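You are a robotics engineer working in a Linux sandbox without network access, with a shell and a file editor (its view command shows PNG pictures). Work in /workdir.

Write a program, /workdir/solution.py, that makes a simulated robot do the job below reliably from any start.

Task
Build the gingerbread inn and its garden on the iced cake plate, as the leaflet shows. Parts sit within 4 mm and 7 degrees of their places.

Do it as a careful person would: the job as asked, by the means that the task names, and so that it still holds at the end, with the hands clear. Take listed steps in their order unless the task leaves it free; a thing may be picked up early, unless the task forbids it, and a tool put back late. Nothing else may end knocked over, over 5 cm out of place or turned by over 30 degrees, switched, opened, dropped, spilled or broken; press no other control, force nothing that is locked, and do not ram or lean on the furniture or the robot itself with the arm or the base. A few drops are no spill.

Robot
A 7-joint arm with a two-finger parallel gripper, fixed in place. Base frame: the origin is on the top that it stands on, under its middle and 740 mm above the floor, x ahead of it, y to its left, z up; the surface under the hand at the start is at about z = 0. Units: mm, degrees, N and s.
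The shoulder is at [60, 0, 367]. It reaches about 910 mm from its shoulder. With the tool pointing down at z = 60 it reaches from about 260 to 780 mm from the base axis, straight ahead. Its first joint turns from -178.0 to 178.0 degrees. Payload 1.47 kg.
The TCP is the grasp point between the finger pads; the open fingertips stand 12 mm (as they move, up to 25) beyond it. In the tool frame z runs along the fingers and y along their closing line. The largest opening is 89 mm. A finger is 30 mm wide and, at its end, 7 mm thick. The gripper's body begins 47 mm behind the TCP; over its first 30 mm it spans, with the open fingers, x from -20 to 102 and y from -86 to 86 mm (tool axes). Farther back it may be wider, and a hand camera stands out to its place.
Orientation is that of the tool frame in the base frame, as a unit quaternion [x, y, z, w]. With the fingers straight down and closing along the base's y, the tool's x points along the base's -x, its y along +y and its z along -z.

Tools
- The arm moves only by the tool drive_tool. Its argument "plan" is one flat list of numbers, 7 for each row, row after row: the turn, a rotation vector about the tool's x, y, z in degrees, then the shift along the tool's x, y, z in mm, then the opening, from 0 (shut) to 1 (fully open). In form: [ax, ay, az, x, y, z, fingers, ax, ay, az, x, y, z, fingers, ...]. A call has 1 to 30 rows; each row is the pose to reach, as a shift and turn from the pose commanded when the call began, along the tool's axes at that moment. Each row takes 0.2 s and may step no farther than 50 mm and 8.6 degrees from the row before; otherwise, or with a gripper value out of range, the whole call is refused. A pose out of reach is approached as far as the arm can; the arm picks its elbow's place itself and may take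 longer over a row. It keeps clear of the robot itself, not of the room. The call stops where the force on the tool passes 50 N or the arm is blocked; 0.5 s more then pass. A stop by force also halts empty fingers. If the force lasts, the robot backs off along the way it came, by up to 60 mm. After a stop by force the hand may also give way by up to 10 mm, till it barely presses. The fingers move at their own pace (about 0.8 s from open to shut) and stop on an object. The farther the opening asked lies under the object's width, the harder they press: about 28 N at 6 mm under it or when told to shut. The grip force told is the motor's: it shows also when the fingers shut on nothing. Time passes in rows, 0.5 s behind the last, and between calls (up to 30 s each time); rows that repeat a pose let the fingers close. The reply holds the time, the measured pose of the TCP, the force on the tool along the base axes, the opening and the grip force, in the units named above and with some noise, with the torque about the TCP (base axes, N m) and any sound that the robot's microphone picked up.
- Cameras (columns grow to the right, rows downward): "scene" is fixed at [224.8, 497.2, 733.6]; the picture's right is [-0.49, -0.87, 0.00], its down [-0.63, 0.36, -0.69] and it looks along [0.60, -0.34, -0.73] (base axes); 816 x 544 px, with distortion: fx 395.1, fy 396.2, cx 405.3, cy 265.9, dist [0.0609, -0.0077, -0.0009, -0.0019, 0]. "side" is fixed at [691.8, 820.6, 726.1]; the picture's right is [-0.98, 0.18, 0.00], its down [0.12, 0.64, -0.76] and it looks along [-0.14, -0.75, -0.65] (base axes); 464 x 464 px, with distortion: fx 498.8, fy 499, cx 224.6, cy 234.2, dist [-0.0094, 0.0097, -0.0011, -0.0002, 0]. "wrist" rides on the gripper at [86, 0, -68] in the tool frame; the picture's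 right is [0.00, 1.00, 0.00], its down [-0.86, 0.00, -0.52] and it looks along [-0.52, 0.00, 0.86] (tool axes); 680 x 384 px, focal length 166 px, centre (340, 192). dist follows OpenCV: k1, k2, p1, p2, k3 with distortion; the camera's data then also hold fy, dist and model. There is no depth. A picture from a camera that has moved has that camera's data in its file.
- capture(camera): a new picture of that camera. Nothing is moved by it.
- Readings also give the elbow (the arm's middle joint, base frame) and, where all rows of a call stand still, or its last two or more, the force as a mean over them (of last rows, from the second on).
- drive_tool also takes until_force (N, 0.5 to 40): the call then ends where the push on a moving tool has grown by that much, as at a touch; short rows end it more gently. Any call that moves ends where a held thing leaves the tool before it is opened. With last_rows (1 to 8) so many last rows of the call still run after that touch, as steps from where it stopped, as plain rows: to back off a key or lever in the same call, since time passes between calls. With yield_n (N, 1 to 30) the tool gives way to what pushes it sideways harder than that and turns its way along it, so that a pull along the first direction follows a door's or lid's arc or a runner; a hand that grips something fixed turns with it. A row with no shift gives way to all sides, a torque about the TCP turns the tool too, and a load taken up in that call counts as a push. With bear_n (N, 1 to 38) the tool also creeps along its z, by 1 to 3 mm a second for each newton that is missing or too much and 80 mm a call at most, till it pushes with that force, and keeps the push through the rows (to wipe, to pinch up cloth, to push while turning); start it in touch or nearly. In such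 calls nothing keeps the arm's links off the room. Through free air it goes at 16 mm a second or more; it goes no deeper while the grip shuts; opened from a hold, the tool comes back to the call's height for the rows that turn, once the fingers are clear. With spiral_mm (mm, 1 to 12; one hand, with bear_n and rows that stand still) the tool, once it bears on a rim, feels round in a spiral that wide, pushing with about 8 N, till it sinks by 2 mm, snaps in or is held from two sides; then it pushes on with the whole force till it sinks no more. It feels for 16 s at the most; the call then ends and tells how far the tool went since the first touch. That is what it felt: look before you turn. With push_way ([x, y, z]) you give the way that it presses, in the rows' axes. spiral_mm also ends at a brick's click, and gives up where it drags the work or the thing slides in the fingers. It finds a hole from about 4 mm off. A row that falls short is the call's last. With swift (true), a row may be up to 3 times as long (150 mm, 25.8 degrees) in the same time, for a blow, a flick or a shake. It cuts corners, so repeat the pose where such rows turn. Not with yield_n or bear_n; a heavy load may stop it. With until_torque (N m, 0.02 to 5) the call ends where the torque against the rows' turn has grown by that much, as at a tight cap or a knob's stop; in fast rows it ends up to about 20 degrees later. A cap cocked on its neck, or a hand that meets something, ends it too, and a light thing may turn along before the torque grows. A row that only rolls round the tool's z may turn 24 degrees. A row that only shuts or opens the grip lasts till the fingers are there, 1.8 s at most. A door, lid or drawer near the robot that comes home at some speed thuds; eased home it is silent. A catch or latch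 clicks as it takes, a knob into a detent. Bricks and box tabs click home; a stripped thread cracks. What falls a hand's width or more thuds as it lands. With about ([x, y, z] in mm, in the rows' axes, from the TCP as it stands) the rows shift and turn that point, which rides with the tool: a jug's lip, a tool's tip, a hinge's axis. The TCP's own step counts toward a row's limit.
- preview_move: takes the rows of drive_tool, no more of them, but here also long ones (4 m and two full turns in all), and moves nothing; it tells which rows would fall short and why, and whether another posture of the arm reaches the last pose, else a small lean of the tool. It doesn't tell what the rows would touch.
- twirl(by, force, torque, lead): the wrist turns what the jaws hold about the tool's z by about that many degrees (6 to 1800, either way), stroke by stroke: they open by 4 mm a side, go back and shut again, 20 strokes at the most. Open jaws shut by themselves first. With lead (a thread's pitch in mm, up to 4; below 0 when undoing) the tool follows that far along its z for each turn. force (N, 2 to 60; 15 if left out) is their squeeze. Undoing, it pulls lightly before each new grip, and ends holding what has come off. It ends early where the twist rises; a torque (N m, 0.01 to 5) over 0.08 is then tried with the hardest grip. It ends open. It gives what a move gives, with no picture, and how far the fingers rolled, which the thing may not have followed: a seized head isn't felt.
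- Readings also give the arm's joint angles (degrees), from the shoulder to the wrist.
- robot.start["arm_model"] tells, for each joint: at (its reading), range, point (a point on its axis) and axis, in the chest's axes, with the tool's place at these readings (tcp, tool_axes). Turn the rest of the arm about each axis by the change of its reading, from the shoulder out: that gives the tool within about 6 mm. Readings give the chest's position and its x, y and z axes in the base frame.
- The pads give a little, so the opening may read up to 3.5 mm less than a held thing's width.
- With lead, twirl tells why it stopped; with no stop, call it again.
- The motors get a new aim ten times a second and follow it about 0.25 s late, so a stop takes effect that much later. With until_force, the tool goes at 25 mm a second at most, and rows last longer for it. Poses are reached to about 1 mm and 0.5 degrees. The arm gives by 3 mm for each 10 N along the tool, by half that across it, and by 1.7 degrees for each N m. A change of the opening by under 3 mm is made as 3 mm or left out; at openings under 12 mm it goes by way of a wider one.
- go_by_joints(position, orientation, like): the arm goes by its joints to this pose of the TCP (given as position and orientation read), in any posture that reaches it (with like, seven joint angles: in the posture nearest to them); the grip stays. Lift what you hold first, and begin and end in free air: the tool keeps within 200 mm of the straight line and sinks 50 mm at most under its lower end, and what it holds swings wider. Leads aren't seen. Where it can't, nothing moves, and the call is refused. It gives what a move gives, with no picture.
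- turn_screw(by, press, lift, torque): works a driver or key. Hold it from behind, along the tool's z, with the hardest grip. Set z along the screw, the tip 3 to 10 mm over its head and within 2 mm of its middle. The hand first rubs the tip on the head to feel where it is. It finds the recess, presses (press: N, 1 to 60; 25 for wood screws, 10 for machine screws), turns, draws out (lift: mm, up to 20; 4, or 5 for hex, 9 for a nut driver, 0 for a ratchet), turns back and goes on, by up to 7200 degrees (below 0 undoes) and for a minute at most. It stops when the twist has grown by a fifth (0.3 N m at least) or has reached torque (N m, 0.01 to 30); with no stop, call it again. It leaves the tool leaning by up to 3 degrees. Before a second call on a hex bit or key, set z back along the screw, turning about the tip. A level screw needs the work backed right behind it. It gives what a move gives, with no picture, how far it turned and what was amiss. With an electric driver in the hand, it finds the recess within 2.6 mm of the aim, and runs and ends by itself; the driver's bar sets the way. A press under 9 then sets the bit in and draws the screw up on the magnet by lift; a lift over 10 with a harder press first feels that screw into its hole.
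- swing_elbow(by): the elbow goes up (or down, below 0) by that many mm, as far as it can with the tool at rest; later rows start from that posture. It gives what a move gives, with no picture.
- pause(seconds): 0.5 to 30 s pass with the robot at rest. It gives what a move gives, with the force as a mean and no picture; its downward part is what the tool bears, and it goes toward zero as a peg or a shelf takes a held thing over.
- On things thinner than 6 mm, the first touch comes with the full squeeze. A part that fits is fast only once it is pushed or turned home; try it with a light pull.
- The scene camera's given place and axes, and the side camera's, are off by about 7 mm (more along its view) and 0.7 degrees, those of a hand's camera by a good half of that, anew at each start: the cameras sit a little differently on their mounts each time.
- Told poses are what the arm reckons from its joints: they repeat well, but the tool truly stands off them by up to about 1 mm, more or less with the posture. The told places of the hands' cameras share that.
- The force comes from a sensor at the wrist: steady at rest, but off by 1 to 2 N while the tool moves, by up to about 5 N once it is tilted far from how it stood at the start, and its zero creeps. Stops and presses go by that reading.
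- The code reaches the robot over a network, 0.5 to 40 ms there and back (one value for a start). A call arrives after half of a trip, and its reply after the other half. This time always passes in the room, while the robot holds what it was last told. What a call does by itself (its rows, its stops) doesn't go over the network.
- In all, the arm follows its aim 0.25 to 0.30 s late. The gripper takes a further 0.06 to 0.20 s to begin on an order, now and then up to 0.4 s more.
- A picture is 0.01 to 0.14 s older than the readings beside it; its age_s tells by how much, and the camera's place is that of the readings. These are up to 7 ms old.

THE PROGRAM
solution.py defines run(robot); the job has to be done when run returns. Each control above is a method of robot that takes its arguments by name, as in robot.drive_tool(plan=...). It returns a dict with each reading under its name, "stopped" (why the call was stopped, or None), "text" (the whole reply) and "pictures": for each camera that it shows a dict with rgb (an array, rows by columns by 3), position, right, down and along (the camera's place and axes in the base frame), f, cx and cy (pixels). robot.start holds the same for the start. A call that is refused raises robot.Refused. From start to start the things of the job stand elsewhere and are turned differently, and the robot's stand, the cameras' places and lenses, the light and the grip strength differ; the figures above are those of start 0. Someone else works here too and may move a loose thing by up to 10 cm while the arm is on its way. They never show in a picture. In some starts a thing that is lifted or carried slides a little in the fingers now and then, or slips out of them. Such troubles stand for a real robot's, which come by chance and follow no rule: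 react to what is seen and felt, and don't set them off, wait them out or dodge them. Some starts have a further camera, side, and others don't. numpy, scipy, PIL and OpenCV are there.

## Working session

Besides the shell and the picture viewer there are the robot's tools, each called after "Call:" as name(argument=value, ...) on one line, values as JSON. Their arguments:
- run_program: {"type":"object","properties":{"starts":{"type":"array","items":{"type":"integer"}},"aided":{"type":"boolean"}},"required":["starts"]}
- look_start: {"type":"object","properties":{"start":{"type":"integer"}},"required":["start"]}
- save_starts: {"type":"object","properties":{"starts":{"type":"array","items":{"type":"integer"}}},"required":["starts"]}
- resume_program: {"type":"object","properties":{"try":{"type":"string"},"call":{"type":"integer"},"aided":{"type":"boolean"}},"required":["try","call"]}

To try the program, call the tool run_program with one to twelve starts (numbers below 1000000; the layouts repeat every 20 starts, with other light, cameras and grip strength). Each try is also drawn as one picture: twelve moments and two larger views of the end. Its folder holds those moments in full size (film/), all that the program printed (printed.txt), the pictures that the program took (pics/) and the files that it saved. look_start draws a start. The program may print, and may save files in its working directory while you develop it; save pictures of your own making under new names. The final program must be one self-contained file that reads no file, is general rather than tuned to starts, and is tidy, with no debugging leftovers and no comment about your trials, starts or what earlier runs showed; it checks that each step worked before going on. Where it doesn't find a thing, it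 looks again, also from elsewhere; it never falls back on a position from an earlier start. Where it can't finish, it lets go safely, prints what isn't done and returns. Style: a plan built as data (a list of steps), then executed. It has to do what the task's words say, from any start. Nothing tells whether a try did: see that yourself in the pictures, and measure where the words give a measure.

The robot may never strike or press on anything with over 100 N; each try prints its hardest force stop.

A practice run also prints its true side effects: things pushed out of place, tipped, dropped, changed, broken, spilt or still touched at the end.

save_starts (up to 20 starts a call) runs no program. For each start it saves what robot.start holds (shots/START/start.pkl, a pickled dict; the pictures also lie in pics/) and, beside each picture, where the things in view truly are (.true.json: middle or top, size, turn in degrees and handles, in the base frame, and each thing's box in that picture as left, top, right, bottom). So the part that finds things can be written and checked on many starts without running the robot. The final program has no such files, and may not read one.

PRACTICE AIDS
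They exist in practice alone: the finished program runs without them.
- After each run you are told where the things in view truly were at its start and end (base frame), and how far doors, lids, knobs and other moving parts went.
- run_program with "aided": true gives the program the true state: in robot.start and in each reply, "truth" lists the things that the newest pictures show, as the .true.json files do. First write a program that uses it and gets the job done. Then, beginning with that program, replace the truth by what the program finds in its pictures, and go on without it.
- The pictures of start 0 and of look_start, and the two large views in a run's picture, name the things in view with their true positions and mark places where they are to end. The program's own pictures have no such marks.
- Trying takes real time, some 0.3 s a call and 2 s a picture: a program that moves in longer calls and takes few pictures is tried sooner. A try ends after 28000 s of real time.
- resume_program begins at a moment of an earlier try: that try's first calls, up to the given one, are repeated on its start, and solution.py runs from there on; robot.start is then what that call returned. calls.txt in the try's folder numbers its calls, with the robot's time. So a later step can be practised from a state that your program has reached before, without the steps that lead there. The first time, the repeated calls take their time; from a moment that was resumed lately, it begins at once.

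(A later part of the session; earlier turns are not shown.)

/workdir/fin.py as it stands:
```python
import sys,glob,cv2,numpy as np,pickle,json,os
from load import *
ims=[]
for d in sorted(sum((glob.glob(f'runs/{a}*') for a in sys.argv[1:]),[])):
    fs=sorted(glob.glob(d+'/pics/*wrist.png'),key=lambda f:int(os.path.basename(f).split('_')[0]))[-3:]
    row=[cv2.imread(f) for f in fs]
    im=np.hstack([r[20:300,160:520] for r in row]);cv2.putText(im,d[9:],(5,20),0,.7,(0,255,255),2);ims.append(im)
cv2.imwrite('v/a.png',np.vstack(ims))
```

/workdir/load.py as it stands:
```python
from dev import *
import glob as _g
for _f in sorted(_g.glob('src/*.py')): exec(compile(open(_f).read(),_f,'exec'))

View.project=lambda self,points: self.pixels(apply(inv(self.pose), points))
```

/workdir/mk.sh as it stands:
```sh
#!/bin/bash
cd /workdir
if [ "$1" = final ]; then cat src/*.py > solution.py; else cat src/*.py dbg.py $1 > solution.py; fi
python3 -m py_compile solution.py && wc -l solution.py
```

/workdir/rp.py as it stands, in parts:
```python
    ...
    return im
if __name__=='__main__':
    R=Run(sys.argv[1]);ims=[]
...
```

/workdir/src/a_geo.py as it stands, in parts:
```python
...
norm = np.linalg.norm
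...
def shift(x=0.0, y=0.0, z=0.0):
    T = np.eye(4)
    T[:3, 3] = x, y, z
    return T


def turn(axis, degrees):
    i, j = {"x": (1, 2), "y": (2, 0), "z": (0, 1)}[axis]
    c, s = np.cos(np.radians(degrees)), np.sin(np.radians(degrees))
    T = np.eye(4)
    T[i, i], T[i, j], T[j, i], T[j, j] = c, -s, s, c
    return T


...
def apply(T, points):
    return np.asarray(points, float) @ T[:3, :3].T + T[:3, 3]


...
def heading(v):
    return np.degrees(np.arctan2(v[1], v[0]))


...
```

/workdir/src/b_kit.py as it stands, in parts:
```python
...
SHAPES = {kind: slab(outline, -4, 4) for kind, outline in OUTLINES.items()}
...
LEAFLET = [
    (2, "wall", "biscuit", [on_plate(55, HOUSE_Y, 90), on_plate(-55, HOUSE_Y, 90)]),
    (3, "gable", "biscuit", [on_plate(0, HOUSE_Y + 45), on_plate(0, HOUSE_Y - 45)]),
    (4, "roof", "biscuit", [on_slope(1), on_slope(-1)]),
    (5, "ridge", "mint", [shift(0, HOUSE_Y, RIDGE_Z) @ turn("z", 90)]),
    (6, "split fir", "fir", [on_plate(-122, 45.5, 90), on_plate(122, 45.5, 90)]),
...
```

```bash
cd /workdir && export OMP_NUM_THREADS=1 && grep -v "    drive\|fit\|SITS\|SHARES\|SEAT" /tmp/fk5/log.txt | cut -c1-200 | head -40
```

```text
[  0    0.0] survey 
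[  5   17.2] DETOUR 2 direct 5 best 2 0.2s
[ 14   32.4] pick wall#0 c46 w8.0 tool[ 64.5   0.  168.   58.3  -0.   44.4] lean 42->42 to [ -0.   -0.  -90.   55.   35.5  30. ]
[ 21   50.0] !! TROUBLE in pick the wall has left the fingers
[ 21   50.0] doubt wall#0
[ 21   50.0] search wall#0
[ 28   65.6] recognise wall#0 
[ 34   77.9] recognise wall#0 
[ 34   77.9] FOUND wall#0 [-280. -222.   18.] up [0.0, 1.0, 0.0]
[ 34   77.9] review
[ 34   77.9] stand_up wall#0
[ 34   77.9] pick wall#1 c38 w8.0 tool[  0.  -30.    0.  -66.2   0.   44.4] lean 30->30 to [ 0.   0.  90.  55.  35.5 30. ]
[ 40   89.8] put wall@[55.  35.5] c38 w8.0 tool[  0.  -30.    0.  -66.2   0.   44.4] lean 30->30 to [ 0.   0.  90.  55.  35.5 30. ]
[ 49  103.8] stand_up wall#0
[ 49  103.8] stand_up wall#0
[ 49  103.8] make_room wall#0
[ 49  103.8] review
[ 55  117.7] stand_up wall#0
[ 55  117.7] stand_up wall#0
[ 55  117.7] make_room wall#0
[ 55  117.7] review
[ 61  129.8] stand_up wall#0
[ 61  129.8] stand_up wall#0
[ 61  129.8] make_room wall#0
[ 61  129.8] review
[ 67  142.3] stand_up wall#0
[ 67  142.3] stand_up wall#0
[ 67  142.3] make_room wall#0
[ 67  142.3] review
[ 73  154.4] stand_up wall#0
[ 73  154.4] stand_up wall#0
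[ 73  154.4] make_room wall#0
[ 73  154.4] review
[ 79  166.7] stand_up wall#0
[ 79  166.7] stand_up wall#0
[ 79  166.7] make_room wall#0
[ 79  166.7] review
[ 85  178.6] stand_up wall#0
[ 85  178.6] stand_up wall#0
[ 85  178.6] make_room wall#0
```

```bash
cd /workdir && ./mk.sh final && grep -n "open(\|pickle\|truth\|log(" solution.py; head -20 solution.py; cp -r src src_v6
```

```text
1861 solution.py
319:# Each stuff's colour as log(red / green), log(blue / green) and a scaled log of its brightness.
333:    log = np.log(np.maximum(rgb, 0) + 8.0)
1136:        self.image = cv2.GaussianBlur(np.float32(np.log(odds) / 3), (0, 0), 0.8)
"""Builds the gingerbread inn and its garden on the iced cake plate.

The plan is a list of steps made from LEAFLET, one for each part, in the leaflet's order. The program carries a
model of the kit (serving board, plate and parts) and finds where it stands by fitting its edges to the pictures.

Each step looks at the part, takes it with a grip that keeps the hand clear of everything else, looks at the
plate again, lowers the part by feel, lets go, and checks in a new picture that it sits at its place. A part that
has been moved, has slid in the fingers or has fallen is searched for, stood up on the board and gripped afresh.

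Poses are 4 x 4 matrices. Units are mm, degrees and N.
"""

import collections
import dataclasses
import functools
import itertools

import cv2
import numpy as np
from scipy.spatial.transform import Rotation
```

Call:
run_program(starts=[69,70,71,72,73,74,75,76,77,78,79,80])

```text
start 69: the simulator could not run this start; take another

start 70: the program ran to its end; ended at 718 s after 364 calls; force stops 0; side effects: none; picture: runs/026_start70/film.png
truly, at the start (base frame, mm): iced cake plate middle [552.0, -10.0, 29.0], turned 138.0 degrees; gingerbread side wall middle [836.0, -113.0, 44.0], turned 138.0 degrees; gingerbread gable middle [696.0, -267.0, 77.0], turned 138.0 degrees; gingerbread roof middle [766.0, -190.0, 62.0], turned 138.0 degrees; split fir biscuit middle [358.0, 111.0, 52.0], turned 138.0 degrees; pointed fir biscuit middle [323.0, 73.0, 60.0], turned 138.0 degrees; gingerbread fence middle [386.0, 156.0, 32.0], turned 138.0 degrees; gingerbread side wall middle [871.0, -75.0, 44.0], turned 138.0 degrees; gingerbread gable middle [731.0, -229.0, 77.0], turned 138.0 degrees; gingerbread roof middle [801.0, -152.0, 62.0], turned 138.0 degrees; split fir biscuit middle [284.0, 178.0, 52.0], turned 138.0 degrees; pointed fir biscuit middle [249.0, 140.0, 60.0], turned 138.0 degrees; gingerbread fence middle [421.0, 195.0, 32.0], turned 138.0 degrees; gingerbread sign middle [321.0, 234.0, 45.0], turned 138.0 degrees; short peppermint stick middle [603.0, 173.0, 44.0], turned 138.0 degrees; short peppermint stick middle [563.0, 210.0, 44.0], turned 138.0 degrees
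truly, at the end (base frame, mm): iced cake plate middle [552.0, -10.0, 29.0], turned 138.0 degrees; gingerbread side wall middle [569.0, -73.0, 60.0], turned -132.0 degrees; gingerbread gable middle [559.0, -3.0, 93.0], turned 138.0 degrees; gingerbread roof middle [498.0, -9.0, 126.0], turned -132.0 degrees; split fir biscuit middle [611.0, -125.0, 68.0], turned -132.0 degrees; pointed fir biscuit middle [610.0, -125.0, 76.0], turned 138.0 degrees; gingerbread fence middle [547.0, 125.0, 48.0], turned 137.0 degrees; gingerbread side wall middle [487.0, 1.0, 60.0], turned 48.0 degrees; gingerbread gable middle [498.0, -69.0, 93.0], turned 138.0 degrees; gingerbread roof middle [558.0, -65.0, 126.0], turned -132.0 degrees; split fir biscuit middle [432.0, 38.0, 68.0], turned -133.0 degrees; pointed fir biscuit middle [431.0, 39.0, 76.0], turned -43.0 degrees; gingerbread fence middle [686.0, -2.0, 48.0], turned -42.0 degrees; gingerbread sign middle [483.0, 106.0, 61.0], turned -42.0 degrees; short peppermint stick middle [637.0, 42.0, 60.0], turned -177.0 degrees; short peppermint stick middle [595.0, 80.0, 60.0], turned -147.0 degrees

start 71: the program ran to its end; ended at 695 s after 362 calls; force stops 0; side effects: none; picture: runs/026_start71/film.png
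truly, at the start (base frame, mm): iced cake plate middle [377.0, 350.0, 29.0], turned 93.0 degrees; gingerbread side wall middle [508.0, 77.0, 44.0], turned 93.0 degrees; gingerbread gable middle [300.0, 66.0, 77.0], turned 93.0 degrees; gingerbread roof middle [404.0, 71.0, 62.0], turned 93.0 degrees; split fir biscuit middle [323.0, 573.0, 52.0], turned 93.0 degrees; pointed fir biscuit middle [271.0, 570.0, 60.0], turned 93.0 degrees; gingerbread fence middle [375.0, 586.0, 32.0], turned 93.0 degrees; gingerbread side wall middle [560.0, 80.0, 44.0], turned 93.0 degrees; gingerbread gable middle [352.0, 68.0, 77.0], turned 93.0 degrees; gingerbread roof middle [456.0, 74.0, 62.0], turned 93.0 degrees; split fir biscuit middle [318.0, 673.0, 52.0], turned 93.0 degrees; pointed fir biscuit middle [266.0, 670.0, 60.0], turned 93.0 degrees; gingerbread fence middle [427.0, 589.0, 32.0], turned 93.0 degrees; gingerbread sign middle [383.0, 686.0, 45.0], turned 93.0 degrees; short peppermint stick middle [542.0, 445.0, 44.0], turned 93.0 degrees; short peppermint stick middle [539.0, 500.0, 44.0], turned 93.0 degrees
truly, at the end (base frame, mm): iced cake plate middle [377.0, 350.0, 29.0], turned 93.0 degrees; gingerbread side wall middle [345.0, 294.0, 60.0], turned 3.0 degrees; gingerbread gable middle [388.0, 351.0, 93.0], turned -87.0 degrees; gingerbread roof middle [345.0, 308.0, 126.0], turned 3.0 degrees; split fir biscuit middle [339.0, 227.0, 68.0], turned 3.0 degrees; pointed fir biscuit middle [326.0, 470.0, 76.0], turned 93.0 degrees; gingerbread fence middle [467.0, 451.0, 48.0], turned 93.0 degrees; gingerbread side wall middle [340.0, 404.0, 60.0], turned 3.0 degrees; gingerbread gable middle [297.0, 346.0, 93.0], turned 93.0 degrees; gingerbread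 roof middle [339.0, 389.0, 126.0], turned -177.0 degrees; split fir biscuit middle [325.0, 470.0, 68.0], turned 3.0 degrees; pointed fir biscuit middle [339.0, 226.0, 76.0], turned 93.0 degrees; gingerbread fence middle [478.0, 261.0, 48.0], turned 93.0 degrees; gingerbread sign middle [410.0, 480.0, 61.0], turned 93.0 degrees; short peppermint stick middle [474.0, 329.0, 60.0], turned 124.0 degrees; short peppermint stick middle [471.0, 383.0, 60.0], turned 139.0 degrees

start 72: the program ran to its end; ended at 1020 s after 520 calls; force stops 0; side effects: none; picture: runs/026_start72/film.png
truly, at the start (base frame, mm): iced cake plate middle [559.0, 9.0, 29.0], turned 140.0 degrees; gingerbread side wall middle [847.0, -81.0, 44.0], turned 140.0 degrees; gingerbread gable middle [714.0, -241.0, 77.0], turned 140.0 degrees; gingerbread roof middle [781.0, -161.0, 62.0], turned 140.0 degrees; split fir biscuit middle [359.0, 122.0, 52.0], turned 140.0 degrees; pointed fir biscuit middle [326.0, 82.0, 60.0], turned 140.0 degrees; gingerbread fence middle [385.0, 168.0, 32.0], turned 140.0 degrees; gingerbread side wall middle [881.0, -41.0, 44.0], turned 140.0 degrees; gingerbread gable middle [748.0, -201.0, 77.0], turned 140.0 degrees; gingerbread roof middle [814.0, -121.0, 62.0], turned 140.0 degrees; split fir biscuit middle [282.0, 185.0, 52.0], turned 140.0 degrees; pointed fir biscuit middle [249.0, 145.0, 60.0], turned 140.0 degrees; gingerbread fence middle [418.0, 208.0, 32.0], turned 140.0 degrees; gingerbread sign middle [317.0, 243.0, 45.0], turned 140.0 degrees; short peppermint stick middle [602.0, 194.0, 44.0], turned 140.0 degrees; short peppermint stick middle [560.0, 229.0, 44.0], turned 140.0 degrees
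truly, at the end (base frame, mm): iced cake plate middle [559.0, 9.0, 29.0], turned 140.0 degrees; gingerbread side wall middle [579.0, -53.0, 60.0], turned -130.0 degrees; gingerbread gable middle [566.0, 16.0, 93.0], turned 140.0 degrees; gingerbread roof middle [505.0, 7.0, 126.0], turned -130.0 degrees; split fir biscuit middle [623.0, -103.0, 68.0], turned -130.0 degrees; pointed fir biscuit middle [624.0, -104.0, 76.0], turned 140.0 degrees; gingerbread fence middle [547.0, 143.0, 48.0], turned 140.0 degrees; gingerbread side wall middle [494.0, 17.0, 60.0], turned 50.0 degrees; gingerbread gable middle [508.0, -53.0, 93.0], turned 141.0 degrees; gingerbread roof middle [568.0, -45.0, 126.0], turned -130.0 degrees; split fir biscuit middle [436.0, 53.0, 68.0], turned -130.0 degrees; pointed fir biscuit middle [436.0, 53.0, 76.0], turned -39.0 degrees; gingerbread fence middle [693.0, 22.0, 48.0], turned 140.0 degrees; gingerbread sign middle [486.0, 122.0, 61.0], turned -39.0 degrees; short peppermint stick middle [642.0, 65.0, 60.0], turned -175.0 degrees; short peppermint stick middle [598.0, 100.0, 60.0], turned -145.0 degrees
With 0 of 20 parts in place: the wall didn't go home.
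With 12 of 20 parts in place: a part isn't where it was.
With 15 of 20 parts in place: the sign didn't go home.

start 73: the program ran to its end; ended at 842 s after 434 calls; force stops 0; side effects: none; picture: runs/026_start73/film.png
truly, at the start (base frame, mm): iced cake plate middle [357.0, -374.0, 29.0], turned 5.0 degrees; gingerbread side wall middle [89.0, -515.0, 44.0], turned 5.0 degrees; gingerbread gable middle [69.0, -308.0, 77.0], turned 5.0 degrees; gingerbread roof middle [79.0, -411.0, 62.0], turned 5.0 degrees; split fir biscuit middle [577.0, -311.0, 52.0], turned 5.0 degrees; pointed fir biscuit middle [572.0, -260.0, 60.0], turned 5.0 degrees; gingerbread fence middle [592.0, -362.0, 32.0], turned 5.0 degrees; gingerbread side wall middle [94.0, -567.0, 44.0], turned 5.0 degrees; gingerbread gable middle [74.0, -360.0, 77.0], turned 5.0 degrees; gingerbread roof middle [84.0, -463.0, 62.0], turned 5.0 degrees; split fir biscuit middle [676.0, -302.0, 52.0], turned 5.0 degrees; pointed fir biscuit middle [672.0, -250.0, 60.0], turned 5.0 degrees; gingerbread fence middle [597.0, -414.0, 32.0], turned 5.0 degrees; gingerbread sign middle [693.0, -367.0, 45.0], turned 5.0 degrees; short peppermint stick middle [458.0, -535.0, 44.0], turned 5.0 degrees; short peppermint stick middle [512.0, -530.0, 44.0], turned 5.0 degrees
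truly, at the end (base frame, mm): iced cake plate middle [357.0, -374.0, 29.0], turned 5.0 degrees; gingerbread side wall middle [299.0, -344.0, 60.0], turned -84.0 degrees; gingerbread gable middle [357.0, -384.0, 93.0], turned 6.0 degrees; gingerbread roof middle [313.0, -344.0, 126.0], turned 96.0 degrees; split fir biscuit middle [231.0, -341.0, 68.0], turned -85.0 degrees; pointed fir biscuit middle [232.0, -341.0, 76.0], turned 5.0 degrees; gingerbread fence middle [461.0, -460.0, 48.0], turned 5.0 degrees; gingerbread side wall middle [408.0, -334.0, 60.0], turned -84.0 degrees; gingerbread gable middle [348.0, -294.0, 93.0], turned 6.0 degrees; gingerbread roof middle [393.0, -334.0, 126.0], turned -84.0 degrees; split fir biscuit middle [474.0, -317.0, 68.0], turned -85.0 degrees; pointed fir biscuit middle [474.0, -317.0, 76.0], turned 5.0 degrees; gingerbread fence middle [271.0, -478.0, 48.0], turned 5.0 degrees; gingerbread sign middle [488.0, -402.0, 61.0], turned 5.0 degrees; short peppermint stick middle [339.0, -472.0, 60.0], turned 36.0 degrees; short peppermint stick middle [394.0, -466.0, 60.0], turned -130.0 degrees
With 1 of 20 parts in place: the wall didn't go home.

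start 74: the program ran to its end; ended at 665 s after 356 calls; force stops 0; side effects: none; picture: runs/026_start74/film.png
truly, at the start (base frame, mm): iced cake plate middle [333.0, -377.0, 29.0], turned -2.0 degrees; gingerbread side wall middle [48.0, -480.0, 44.0], turned -2.0 degrees; gingerbread gable middle [57.0, -272.0, 77.0], turned -2.0 degrees; gingerbread roof middle [53.0, -376.0, 62.0], turned -2.0 degrees; split fir biscuit middle [559.0, -345.0, 52.0], turned -2.0 degrees; pointed fir biscuit middle [561.0, -294.0, 60.0], turned -2.0 degrees; gingerbread fence middle [567.0, -398.0, 32.0], turned -2.0 degrees; gingerbread side wall middle [46.0, -532.0, 44.0], turned -2.0 degrees; gingerbread gable middle [55.0, -324.0, 77.0], turned -2.0 degrees; gingerbread roof middle [50.0, -428.0, 62.0], turned -2.0 degrees; split fir biscuit middle [659.0, -350.0, 52.0], turned -2.0 degrees; pointed fir biscuit middle [661.0, -298.0, 60.0], turned -2.0 degrees; gingerbread fence middle [565.0, -450.0, 32.0], turned -2.0 degrees; gingerbread sign middle [666.0, -416.0, 45.0], turned -2.0 degrees; short peppermint stick middle [411.0, -550.0, 44.0], turned -2.0 degrees; short peppermint stick middle [466.0, -553.0, 44.0], turned -2.0 degrees
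truly, at the end (base frame, mm): iced cake plate middle [333.0, -377.0, 29.0], turned -2.0 degrees; gingerbread side wall middle [280.0, -340.0, 60.0], turned -93.0 degrees; gingerbread gable middle [332.0, -388.0, 93.0], turned -3.0 degrees; gingerbread roof middle [293.0, -341.0, 126.0], turned 88.0 degrees; split fir biscuit middle [213.0, -327.0, 68.0], turned -92.0 degrees; pointed fir biscuit middle [213.0, -328.0, 76.0], turned 177.0 degrees; gingerbread fence middle [424.0, -477.0, 48.0], turned -3.0 degrees; gingerbread side wall middle [389.0, -345.0, 60.0], turned -93.0 degrees; gingerbread gable middle [336.0, -298.0, 93.0], turned -2.0 degrees; gingerbread roof middle [375.0, -343.0, 126.0], turned 88.0 degrees; split fir biscuit middle [457.0, -337.0, 68.0], turned -93.0 degrees; pointed fir biscuit middle [457.0, -337.0, 76.0], turned -3.0 degrees; gingerbread fence middle [233.0, -469.0, 48.0], turned -3.0 degrees; gingerbread sign middle [459.0, -423.0, 61.0], turned -3.0 degrees; short peppermint stick middle [301.0, -472.0, 60.0], turned 27.0 degrees; short peppermint stick middle [356.0, -474.0, 60.0], turned 72.0 degrees

start 75: the program ran to its end; ended at 778 s after 400 calls; force stops 0; side effects: none; picture: runs/026_start75/film.png
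truly, at the start (base frame, mm): iced cake plate middle [329.0, -397.0, 29.0], turned 2.0 degrees; gingerbread side wall middle [53.0, -520.0, 44.0], turned 2.0 degrees; gingerbread gable middle [47.0, -312.0, 77.0], turned 2.0 degrees; gingerbread roof middle [50.0, -416.0, 62.0], turned 2.0 degrees; split fir biscuit middle [553.0, -349.0, 52.0], turned 2.0 degrees; pointed fir biscuit middle [552.0, -297.0, 60.0], turned 2.0 degrees; gingerbread fence middle [565.0, -401.0, 32.0], turned 2.0 degrees; gingerbread side wall middle [54.0, -572.0, 44.0], turned 2.0 degrees; gingerbread gable middle [48.0, -364.0, 77.0], turned 2.0 degrees; gingerbread roof middle [51.0, -468.0, 62.0], turned 2.0 degrees; split fir biscuit middle [653.0, -346.0, 52.0], turned 2.0 degrees; pointed fir biscuit middle [652.0, -294.0, 60.0], turned 2.0 degrees; gingerbread fence middle [566.0, -453.0, 32.0], turned 2.0 degrees; gingerbread sign middle [665.0, -412.0, 45.0], turned 2.0 degrees; short peppermint stick middle [419.0, -564.0, 44.0], turned 2.0 degrees; short peppermint stick middle [474.0, -562.0, 44.0], turned 2.0 degrees
truly, at the end (base frame, mm): iced cake plate middle [329.0, -397.0, 29.0], turned 2.0 degrees; gingerbread side wall middle [273.0, -363.0, 60.0], turned -89.0 degrees; gingerbread gable middle [329.0, -406.0, 93.0], turned 2.0 degrees; gingerbread roof middle [287.0, -362.0, 126.0], turned -88.0 degrees; split fir biscuit middle [206.0, -355.0, 68.0], turned -88.0 degrees; pointed fir biscuit middle [206.0, -355.0, 76.0], turned 2.0 degrees; gingerbread fence middle [428.0, -489.0, 48.0], turned 2.0 degrees; gingerbread side wall middle [383.0, -360.0, 60.0], turned -89.0 degrees; gingerbread gable middle [327.0, -316.0, 93.0], turned 2.0 degrees; gingerbread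 roof middle [369.0, -360.0, 126.0], turned -88.0 degrees; split fir biscuit middle [451.0, -348.0, 68.0], turned -89.0 degrees; pointed fir biscuit middle [451.0, -348.0, 76.0], turned 1.0 degrees; gingerbread fence middle [237.0, -495.0, 48.0], turned -178.0 degrees; gingerbread sign middle [458.0, -433.0, 61.0], turned 2.0 degrees; short peppermint stick middle [305.0, -494.0, 60.0], turned 32.0 degrees; short peppermint stick middle [360.0, -491.0, 60.0], turned 77.0 degrees
With 8 of 20 parts in place: a part isn't where it was.

start 76: the program ran to its end; ended at 729 s after 383 calls; force stops 0; side effects: none; picture: runs/026_start76/film.png
truly, at the start (base frame, mm): iced cake plate middle [579.0, 95.0, 29.0], turned 141.0 degrees; gingerbread side wall middle [869.0, 7.0, 44.0], turned 141.0 degrees; gingerbread gable middle [738.0, -154.0, 77.0], turned 141.0 degrees; gingerbread roof middle [804.0, -73.0, 62.0], turned 141.0 degrees; split fir biscuit middle [379.0, 205.0, 52.0], turned 141.0 degrees; pointed fir biscuit middle [346.0, 164.0, 60.0], turned 141.0 degrees; gingerbread fence middle [404.0, 251.0, 32.0], turned 141.0 degrees; gingerbread side wall middle [902.0, 48.0, 44.0], turned 141.0 degrees; gingerbread gable middle [771.0, -114.0, 77.0], turned 141.0 degrees; gingerbread roof middle [837.0, -33.0, 62.0], turned 141.0 degrees; split fir biscuit middle [301.0, 268.0, 52.0], turned 141.0 degrees; pointed fir biscuit middle [268.0, 227.0, 60.0], turned 141.0 degrees; gingerbread fence middle [437.0, 292.0, 32.0], turned 141.0 degrees; gingerbread sign middle [335.0, 325.0, 45.0], turned 141.0 degrees; short peppermint stick middle [621.0, 280.0, 44.0], turned 141.0 degrees; short peppermint stick middle [578.0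, 315.0, 44.0], turned 141.0 degrees
truly, at the end (base frame, mm): iced cake plate middle [579.0, 95.0, 29.0], turned 141.0 degrees; gingerbread side wall middle [600.0, 33.0, 60.0], turned 51.0 degrees; gingerbread gable middle [586.0, 102.0, 93.0], turned 141.0 degrees; gingerbread roof middle [526.0, 92.0, 126.0], turned -129.0 degrees; split fir biscuit middle [647.0, -17.0, 68.0], turned -129.0 degrees; pointed fir biscuit middle [647.0, -18.0, 76.0], turned -39.0 degrees; gingerbread fence middle [566.0, 229.0, 48.0], turned 141.0 degrees; gingerbread side wall middle [514.0, 102.0, 60.0], turned 51.0 degrees; gingerbread gable middle [529.0, 32.0, 93.0], turned 141.0 degrees; gingerbread roof middle [588.0, 40.0, 126.0], turned -129.0 degrees; split fir biscuit middle [457.0, 136.0, 68.0], turned -129.0 degrees; pointed fir biscuit middle [456.0, 136.0, 76.0], turned -39.0 degrees; gingerbread fence middle [714.0, 109.0, 48.0], turned 142.0 degrees; gingerbread sign middle [505.0, 207.0, 61.0], turned -39.0 degrees; short peppermint stick middle [662.0, 152.0, 60.0], turned -174.0 degrees; short peppermint stick middle [618.0, 186.0, 60.0], turned -144.0 degrees

start 77: the program ran to its end; ended at 753 s after 385 calls; force stops 0; side effects: none; picture: runs/026_start77/film.png
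truly, at the start (base frame, mm): iced cake plate middle [388.0, 348.0, 29.0], turned 87.0 degrees; gingerbread side wall middle [487.0, 62.0, 44.0], turned 87.0 degrees; gingerbread gable middle [280.0, 74.0, 77.0], turned 87.0 degrees; gingerbread roof middle [383.0, 68.0, 62.0], turned 87.0 degrees; split fir biscuit middle [360.0, 575.0, 52.0], turned 87.0 degrees; pointed fir biscuit middle [308.0, 578.0, 60.0], turned 87.0 degrees; gingerbread fence middle [412.0, 582.0, 32.0], turned 87.0 degrees; gingerbread side wall middle [539.0, 59.0, 44.0], turned 87.0 degrees; gingerbread gable middle [332.0, 71.0, 77.0], turned 87.0 degrees; gingerbread roof middle [435.0, 65.0, 62.0], turned 87.0 degrees; split fir biscuit middle [365.0, 675.0, 52.0], turned 87.0 degrees; pointed fir biscuit middle [313.0, 678.0, 60.0], turned 87.0 degrees; gingerbread fence middle [464.0, 579.0, 32.0], turned 87.0 degrees; gingerbread sign middle [432.0, 681.0, 45.0], turned 87.0 degrees; short peppermint stick middle [563.0, 424.0, 44.0], turned 87.0 degrees; short peppermint stick middle [566.0, 479.0, 44.0], turned 87.0 degrees
truly, at the end (base frame, mm): iced cake plate middle [388.0, 348.0, 29.0], turned 87.0 degrees; gingerbread side wall middle [350.0, 296.0, 60.0], turned -3.0 degrees; gingerbread gable middle [399.0, 348.0, 93.0], turned -93.0 degrees; gingerbread roof middle [353.0, 310.0, 126.0], turned 177.0 degrees; split fir biscuit middle [337.0, 229.0, 68.0], turned -4.0 degrees; pointed fir biscuit middle [337.0, 229.0, 76.0], turned 87.0 degrees; gingerbread fence middle [489.0, 438.0, 48.0], turned 87.0 degrees; gingerbread side wall middle [357.0, 406.0, 60.0], turned -3.0 degrees; gingerbread gable middle [308.0, 354.0, 93.0], turned 87.0 degrees; gingerbread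 roof middle [355.0, 392.0, 126.0], turned -3.0 degrees; split fir biscuit middle [350.0, 472.0, 68.0], turned -3.0 degrees; pointed fir biscuit middle [350.0, 472.0, 76.0], turned 87.0 degrees; gingerbread fence middle [479.0, 248.0, 48.0], turned 87.0 degrees; gingerbread sign middle [435.0, 475.0, 61.0], turned 87.0 degrees; short peppermint stick middle [482.0, 315.0, 60.0], turned 87.0 degrees; short peppermint stick middle [486.0, 372.0, 60.0], turned 116.0 degrees
With 3 of 20 parts in place: the gable has left the fingers.

start 78: the program ran to its end; ended at 693 s after 360 calls; force stops 0; side effects: none; picture: runs/026_start78/film.png
truly, at the start (base frame, mm): iced cake plate middle [412.0, -360.0, 29.0], turned 1.0 degrees; gingerbread side wall middle [135.0, -482.0, 44.0], turned 1.0 degrees; gingerbread gable middle [130.0, -274.0, 77.0], turned 1.0 degrees; gingerbread roof middle [133.0, -378.0, 62.0], turned 1.0 degrees; split fir biscuit middle [636.0, -313.0, 52.0], turned 1.0 degrees; pointed fir biscuit middle [635.0, -261.0, 60.0], turned 1.0 degrees; gingerbread fence middle [648.0, -365.0, 32.0], turned 1.0 degrees; gingerbread side wall middle [137.0, -534.0, 44.0], turned 1.0 degrees; gingerbread gable middle [131.0, -326.0, 77.0], turned 1.0 degrees; gingerbread roof middle [134.0, -430.0, 62.0], turned 1.0 degrees; split fir biscuit middle [736.0, -310.0, 52.0], turned 1.0 degrees; pointed fir biscuit middle [735.0, -258.0, 60.0], turned 1.0 degrees; gingerbread fence middle [649.0, -417.0, 32.0], turned 1.0 degrees; gingerbread sign middle [748.0, -376.0, 45.0], turned 1.0 degrees; short peppermint stick middle [502.0, -528.0, 44.0], turned 1.0 degrees; short peppermint stick middle [557.0, -526.0, 44.0],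 turned 1.0 degrees
truly, at the end (base frame, mm): iced cake plate middle [412.0, -360.0, 29.0], turned 1.0 degrees; gingerbread side wall middle [357.0, -326.0, 60.0], turned -89.0 degrees; gingerbread gable middle [413.0, -370.0, 93.0], turned 1.0 degrees; gingerbread roof middle [371.0, -327.0, 126.0], turned 91.0 degrees; split fir biscuit middle [290.0, -319.0, 68.0], turned -89.0 degrees; pointed fir biscuit middle [534.0, -311.0, 76.0], turned 1.0 degrees; gingerbread fence middle [510.0, -453.0, 48.0], turned 1.0 degrees; gingerbread side wall middle [467.0, -323.0, 60.0], turned -89.0 degrees; gingerbread gable middle [411.0, -280.0, 93.0], turned 1.0 degrees; gingerbread roof middle [452.0, -324.0, 126.0], turned 91.0 degrees; split fir biscuit middle [534.0, -312.0, 68.0], turned -89.0 degrees; pointed fir biscuit middle [289.0, -319.0, 76.0], turned 2.0 degrees; gingerbread fence middle [321.0, -459.0, 48.0], turned 1.0 degrees; gingerbread sign middle [542.0, -397.0, 61.0], turned 1.0 degrees; short peppermint stick middle [386.0, -457.0, 60.0], turned 31.0 degrees; short peppermint stick middle [442.0, -455.0, 60.0], turned 1.0 degrees

start 79: the program ran to its end; ended at 843 s after 435 calls; force stops 0; side effects: none; picture: runs/026_start79/film.png
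truly, at the start (base frame, mm): iced cake plate middle [585.0, 12.0, 29.0], turned 131.0 degrees; gingerbread side wall middle [856.0, -123.0, 44.0], turned 131.0 degrees; gingerbread gable middle [699.0, -259.0, 77.0], turned 131.0 degrees; gingerbread roof middle [778.0, -191.0, 62.0], turned 131.0 degrees; split fir biscuit middle [406.0, 155.0, 52.0], turned 131.0 degrees; pointed fir biscuit middle [367.0, 121.0, 60.0], turned 131.0 degrees; gingerbread fence middle [439.0, 197.0, 32.0], turned 131.0 degrees; gingerbread side wall middle [895.0, -88.0, 44.0], turned 131.0 degrees; gingerbread gable middle [739.0, -225.0, 77.0], turned 131.0 degrees; gingerbread roof middle [817.0, -157.0, 62.0], turned 131.0 degrees; split fir biscuit middle [340.0, 230.0, 52.0], turned 131.0 degrees; pointed fir biscuit middle [301.0, 196.0, 60.0], turned 131.0 degrees; gingerbread fence middle [478.0, 231.0, 32.0], turned 131.0 degrees; gingerbread sign middle [383.0, 281.0, 45.0], turned 131.0 degrees; short peppermint stick middle [657.0, 188.0, 44.0], turned 131.0 degrees; short peppermint stick middle [621.0, 230.0, 44.0], turned 131.0 degrees
truly, at the end (base frame, mm): iced cake plate middle [585.0, 12.0, 29.0], turned 131.0 degrees; gingerbread side wall middle [596.0, -52.0, 60.0], turned 41.0 degrees; gingerbread gable middle [594.0, 18.0, 93.0], turned 131.0 degrees; gingerbread roof middle [531.0, 17.0, 126.0], turned -139.0 degrees; split fir biscuit middle [631.0, -108.0, 68.0], turned -139.0 degrees; pointed fir biscuit middle [631.0, -108.0, 76.0], turned 132.0 degrees; gingerbread fence middle [595.0, 147.0, 48.0], turned 131.0 degrees; gingerbread side wall middle [523.0, 30.0, 60.0], turned 41.0 degrees; gingerbread gable middle [526.0, -41.0, 93.0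], turned 132.0 degrees; gingerbread roof middle [585.0, -43.0, 126.0], turned -139.0 degrees; split fir biscuit middle [472.0, 74.0, 68.0], turned -139.0 degrees; pointed fir biscuit middle [472.0, 74.0, 76.0], turned -48.0 degrees; gingerbread fence middle [720.0, 4.0, 48.0], turned 131.0 degrees; gingerbread sign middle [531.0, 135.0, 61.0], turned -48.0 degrees; short peppermint stick middle [676.0, 55.0, 60.0], turned 176.0 degrees; short peppermint stick middle [639.0, 97.0, 60.0], turned -154.0 degrees
With 5 of 20 parts in place: the roof didn't go home.

start 80: the program ran to its end; ended at 853 s after 432 calls; force stops 0; side effects: none; picture: runs/026_start80/film.png
truly, at the start (base frame, mm): iced cake plate middle [559.0, 43.0, 29.0], turned 135.0 degrees; gingerbread side wall middle [838.0, -76.0, 44.0], turned 135.0 degrees; gingerbread gable middle [689.0, -222.0, 77.0], turned 135.0 degrees; gingerbread roof middle [764.0, -149.0, 62.0], turned 135.0 degrees; split fir biscuit middle [372.0, 174.0, 52.0], turned 135.0 degrees; pointed fir biscuit middle [335.0, 138.0, 60.0], turned 135.0 degrees; gingerbread fence middle [402.0, 218.0, 32.0], turned 135.0 degrees; gingerbread side wall middle [875.0, -40.0, 44.0], turned 135.0 degrees; gingerbread gable middle [727.0, -186.0, 77.0], turned 135.0 degrees; gingerbread roof middle [801.0, -113.0, 62.0], turned 135.0 degrees; split fir biscuit middle [302.0, 246.0, 52.0], turned 135.0 degrees; pointed fir biscuit middle [265.0, 209.0, 60.0], turned 135.0 degrees; gingerbread fence middle [439.0, 254.0, 32.0], turned 135.0 degrees; gingerbread sign middle [342.0, 299.0, 45.0], turned 135.0 degrees; short peppermint stick middle [621.0, 223.0, 44.0], turned 135.0 degrees; short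 peppermint stick middle [582.0, 262.0, 44.0], turned 135.0 degrees
truly, at the end (base frame, mm): iced cake plate middle [559.0, 43.0, 29.0], turned 135.0 degrees; gingerbread side wall middle [573.0, -21.0, 60.0], turned 45.0 degrees; gingerbread gable middle [567.0, 49.0, 93.0], turned 135.0 degrees; gingerbread roof middle [505.0, 45.0, 126.0], turned -135.0 degrees; split fir biscuit middle [613.0, -76.0, 68.0], turned -136.0 degrees; pointed fir biscuit middle [613.0, -76.0, 76.0], turned 134.0 degrees; gingerbread fence middle [561.0, 178.0, 48.0], turned 134.0 degrees; gingerbread side wall middle [496.0, 57.0, 60.0], turned 45.0 degrees; gingerbread gable middle [502.0, -14.0, 93.0], turned 135.0 degrees; gingerbread roof middle [563.0, -12.0, 126.0], turned -136.0 degrees; split fir biscuit middle [442.0, 98.0, 68.0], turned -135.0 degrees; pointed fir biscuit middle [441.0, 98.0, 76.0], turned -45.0 degrees; gingerbread fence middle [694.0, 42.0, 48.0], turned 134.0 degrees; gingerbread sign middle [498.0, 162.0, 61.0], turned 134.0 degrees; short peppermint stick middle [648.0, 90.0, 60.0], turned 180.0 degrees; short peppermint stick middle [608.0, 130.0, 60.0], turned -150.0 degrees
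With 5 of 20 parts in place: the roof didn't go home.
```

```bash
cd /workdir && export OMP_NUM_THREADS=1; ls runs/026_start70 runs/026_start69 2>&1; cat runs/026_start70/printed.txt | cut -c1-300; cat > meas.py <<'E'
from load import *
K=['wall','gable','roof','split fir','pointed fir','fence']*2+['sign','stick','stick']
def meas(D):
  for s,txt in D.items():
    v=np.array(txt.replace(';',' ').split(),float).reshape(-1,4);P=shift(*v[0,:2])@turn('z',v[0,3]);out=[];used=set()
    for k,r in zip(K,v[1:]):
        mid=(SHAPES[k].points.min(0)+SHAPES[k].points.max(0))/2
        d,i,T=min((norm(apply(P@T,mid)-r[:3]),i,P@T) for _,kk,_,pl in LEAFLET if kk==k for i,T in enumerate(pl))
        used.add((k,i));out.append((d,0 if k=='stick' else abs((r[3]-heading(T[:,0])+90)%180-90),k))
    print(s,len(used),'places; worst %.1f mm (%s), %.0f deg'%(max(out)[0],max(out)[2],max(o[1] for o in out)))
if __name__=='__main__': meas({
70:"552 -10 29 138;569 -73 60 -132;559 -3 93 138;498 -9 126 -132;611 -125 68 -132;610 -125 76 138;547 125 48 137;487 1 60 48;498 -69 93 138;558 -65 126 -132;432 38 68 -133;431 39 76 -43;686 -2 48 -42;483 106 61 -42;637 42 60 0;595 80 60 0",
71:"377 350 29 93;345 294 60 3;388 351 93 -87;345 308 126 3;339 227 68 3;326 470 76 93;467 451 48 93;340 404 60 3;297 346 93 93;339 389 126 -177;325 470 68 3;339 226 76 93;478 261 48 93;410 480 61 93;474 329 60 0;471 383 60 0",
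72:"559 9 29 140;579 -53 60 -130;566 16 93 140;505 7 126 -130;623 -103 68 -130;624 -104 76 140;547 143 48 140;494 17 60 50;508 -53 93 141;568 -45 126 -130;436 53 68 -130;436 53 76 -39;693 22 48 140;486 122 61 -39;642 65 60 0;598 100 60 0",
73:"357 -374 29 5;299 -344 60 -84;357 -384 93 6;313 -344 126 96;231 -341 68 -85;232 -341 76 5;461 -460 48 5;408 -334 60 -84;348 -294 93 6;393 -334 126 -84;474 -317 68 -85;474 -317 76 5;271 -478 48 5;488 -402 61 5;339 -472 60 0;394 -466 60 0",
74:"333 -377 29 -2;280 -340 60 -93;332 -388 93 -3;293 -341 126 88;213 -327 68 -92;213 -328 76 177;424 -477 48 -3;389 -345 60 -93;336 -298 93 -2;375 -343 126 88;457 -337 68 -93;457 -337 76 -3;233 -469 48 -3;459 -423 61 -3;301 -472 60 0;356 -474 60 0",
75:"329 -397 29 2;273 -363 60 -89;329 -406 93 2;287 -362 126 -88;206 -355 68 -88;206 -355 76 2;428 -489 48 2;383 -360 60 -89;327 -316 93 2;369 -360 126 -88;451 -348 68 -89;451 -348 76 1;237 -495 48 -178;458 -433 61 2;305 -494 60 0;360 -491 60 0",
76:"579 95 29 141;600 33 60 51;586 102 93 141;526 92 126 -129;647 -17 68 -129;647 -18 76 -39;566 229 48 141;514 102 60 51;529 32 93 141;588 40 126 -129;457 136 68 -129;456 136 76 -39;714 109 48 142;505 207 61 -39;662 152 60 0;618 186 60 0",
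77:"388 348 29 87;350 296 60 -3;399 348 93 -93;353 310 126 177;337 229 68 -4;337 229 76 87;489 438 48 87;357 406 60 -3;308 354 93 87;355 392 126 -3;350 472 68 -3;350 472 76 87;479 248 48 87;435 475 61 87;482 315 60 0;486 372 60 0",
78:"412 -360 29 1;357 -326 60 -89;413 -370 93 1;371 -327 126 91;290 -319 68 -89;534 -311 76 1;510 -453 48 1;467 -323 60 -89;411 -280 93 1;452 -324 126 91;534 -312 68 -89;289 -319 76 2;321 -459 48 1;542 -397 61 1;386 -457 60 0;442 -455 60 0",
79:"585 12 29 131;596 -52 60 41;594 18 93 131;531 17 126 -139;631 -108 68 -139;631 -108 76 132;595 147 48 131;523 30 60 41;526 -41 93 132;585 -43 126 -139;472 74 68 -139;472 74 76 -48;720 4 48 131;531 135 61 -48;676 55 60 0;639 97 60 0",
80:"559 43 29 135;573 -21 60 45;567 49 93 135;505 45 126 -135;613 -76 68 -136;613 -76 76 134;561 178 48 134;496 57 60 45;502 -14 93 135;563 -12 126 -136;442 98 68 -135;441 98 76 -45;694 42 48 134;498 162 61 134;648 90 60 0;608 130 60 0"})
E
python3 meas.py; python3 fin.py 026_start70 026_start71 026_start72 026_start73 026_start74 026_start75; cp v/a.png v/b.png; python3 fin.py 026_start76 026_start77 026_start78 026_start79 026_start80
```

```text
ls: cannot access 'runs/026_start69': No such file or directory
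runs/026_start70:
calls.txt
film
film.png
pics
printed.txt
solution.py
70 15 places; worst 2.3 mm (pointed fir), 1 deg
71 15 places; worst 2.0 mm (stick), 0 deg
72 15 places; worst 1.4 mm (roof), 1 deg
73 15 places; worst 2.2 mm (roof), 1 deg
74 15 places; worst 2.2 mm (sign), 1 deg
75 15 places; worst 1.8 mm (split fir), 1 deg
76 15 places; worst 2.0 mm (pointed fir), 1 deg
77 15 places; worst 2.9 mm (roof), 1 deg
78 15 places; worst 3.0 mm (fence), 1 deg
79 15 places; worst 2.8 mm (roof), 1 deg
80 15 places; worst 2.1 mm (roof), 1 deg
```

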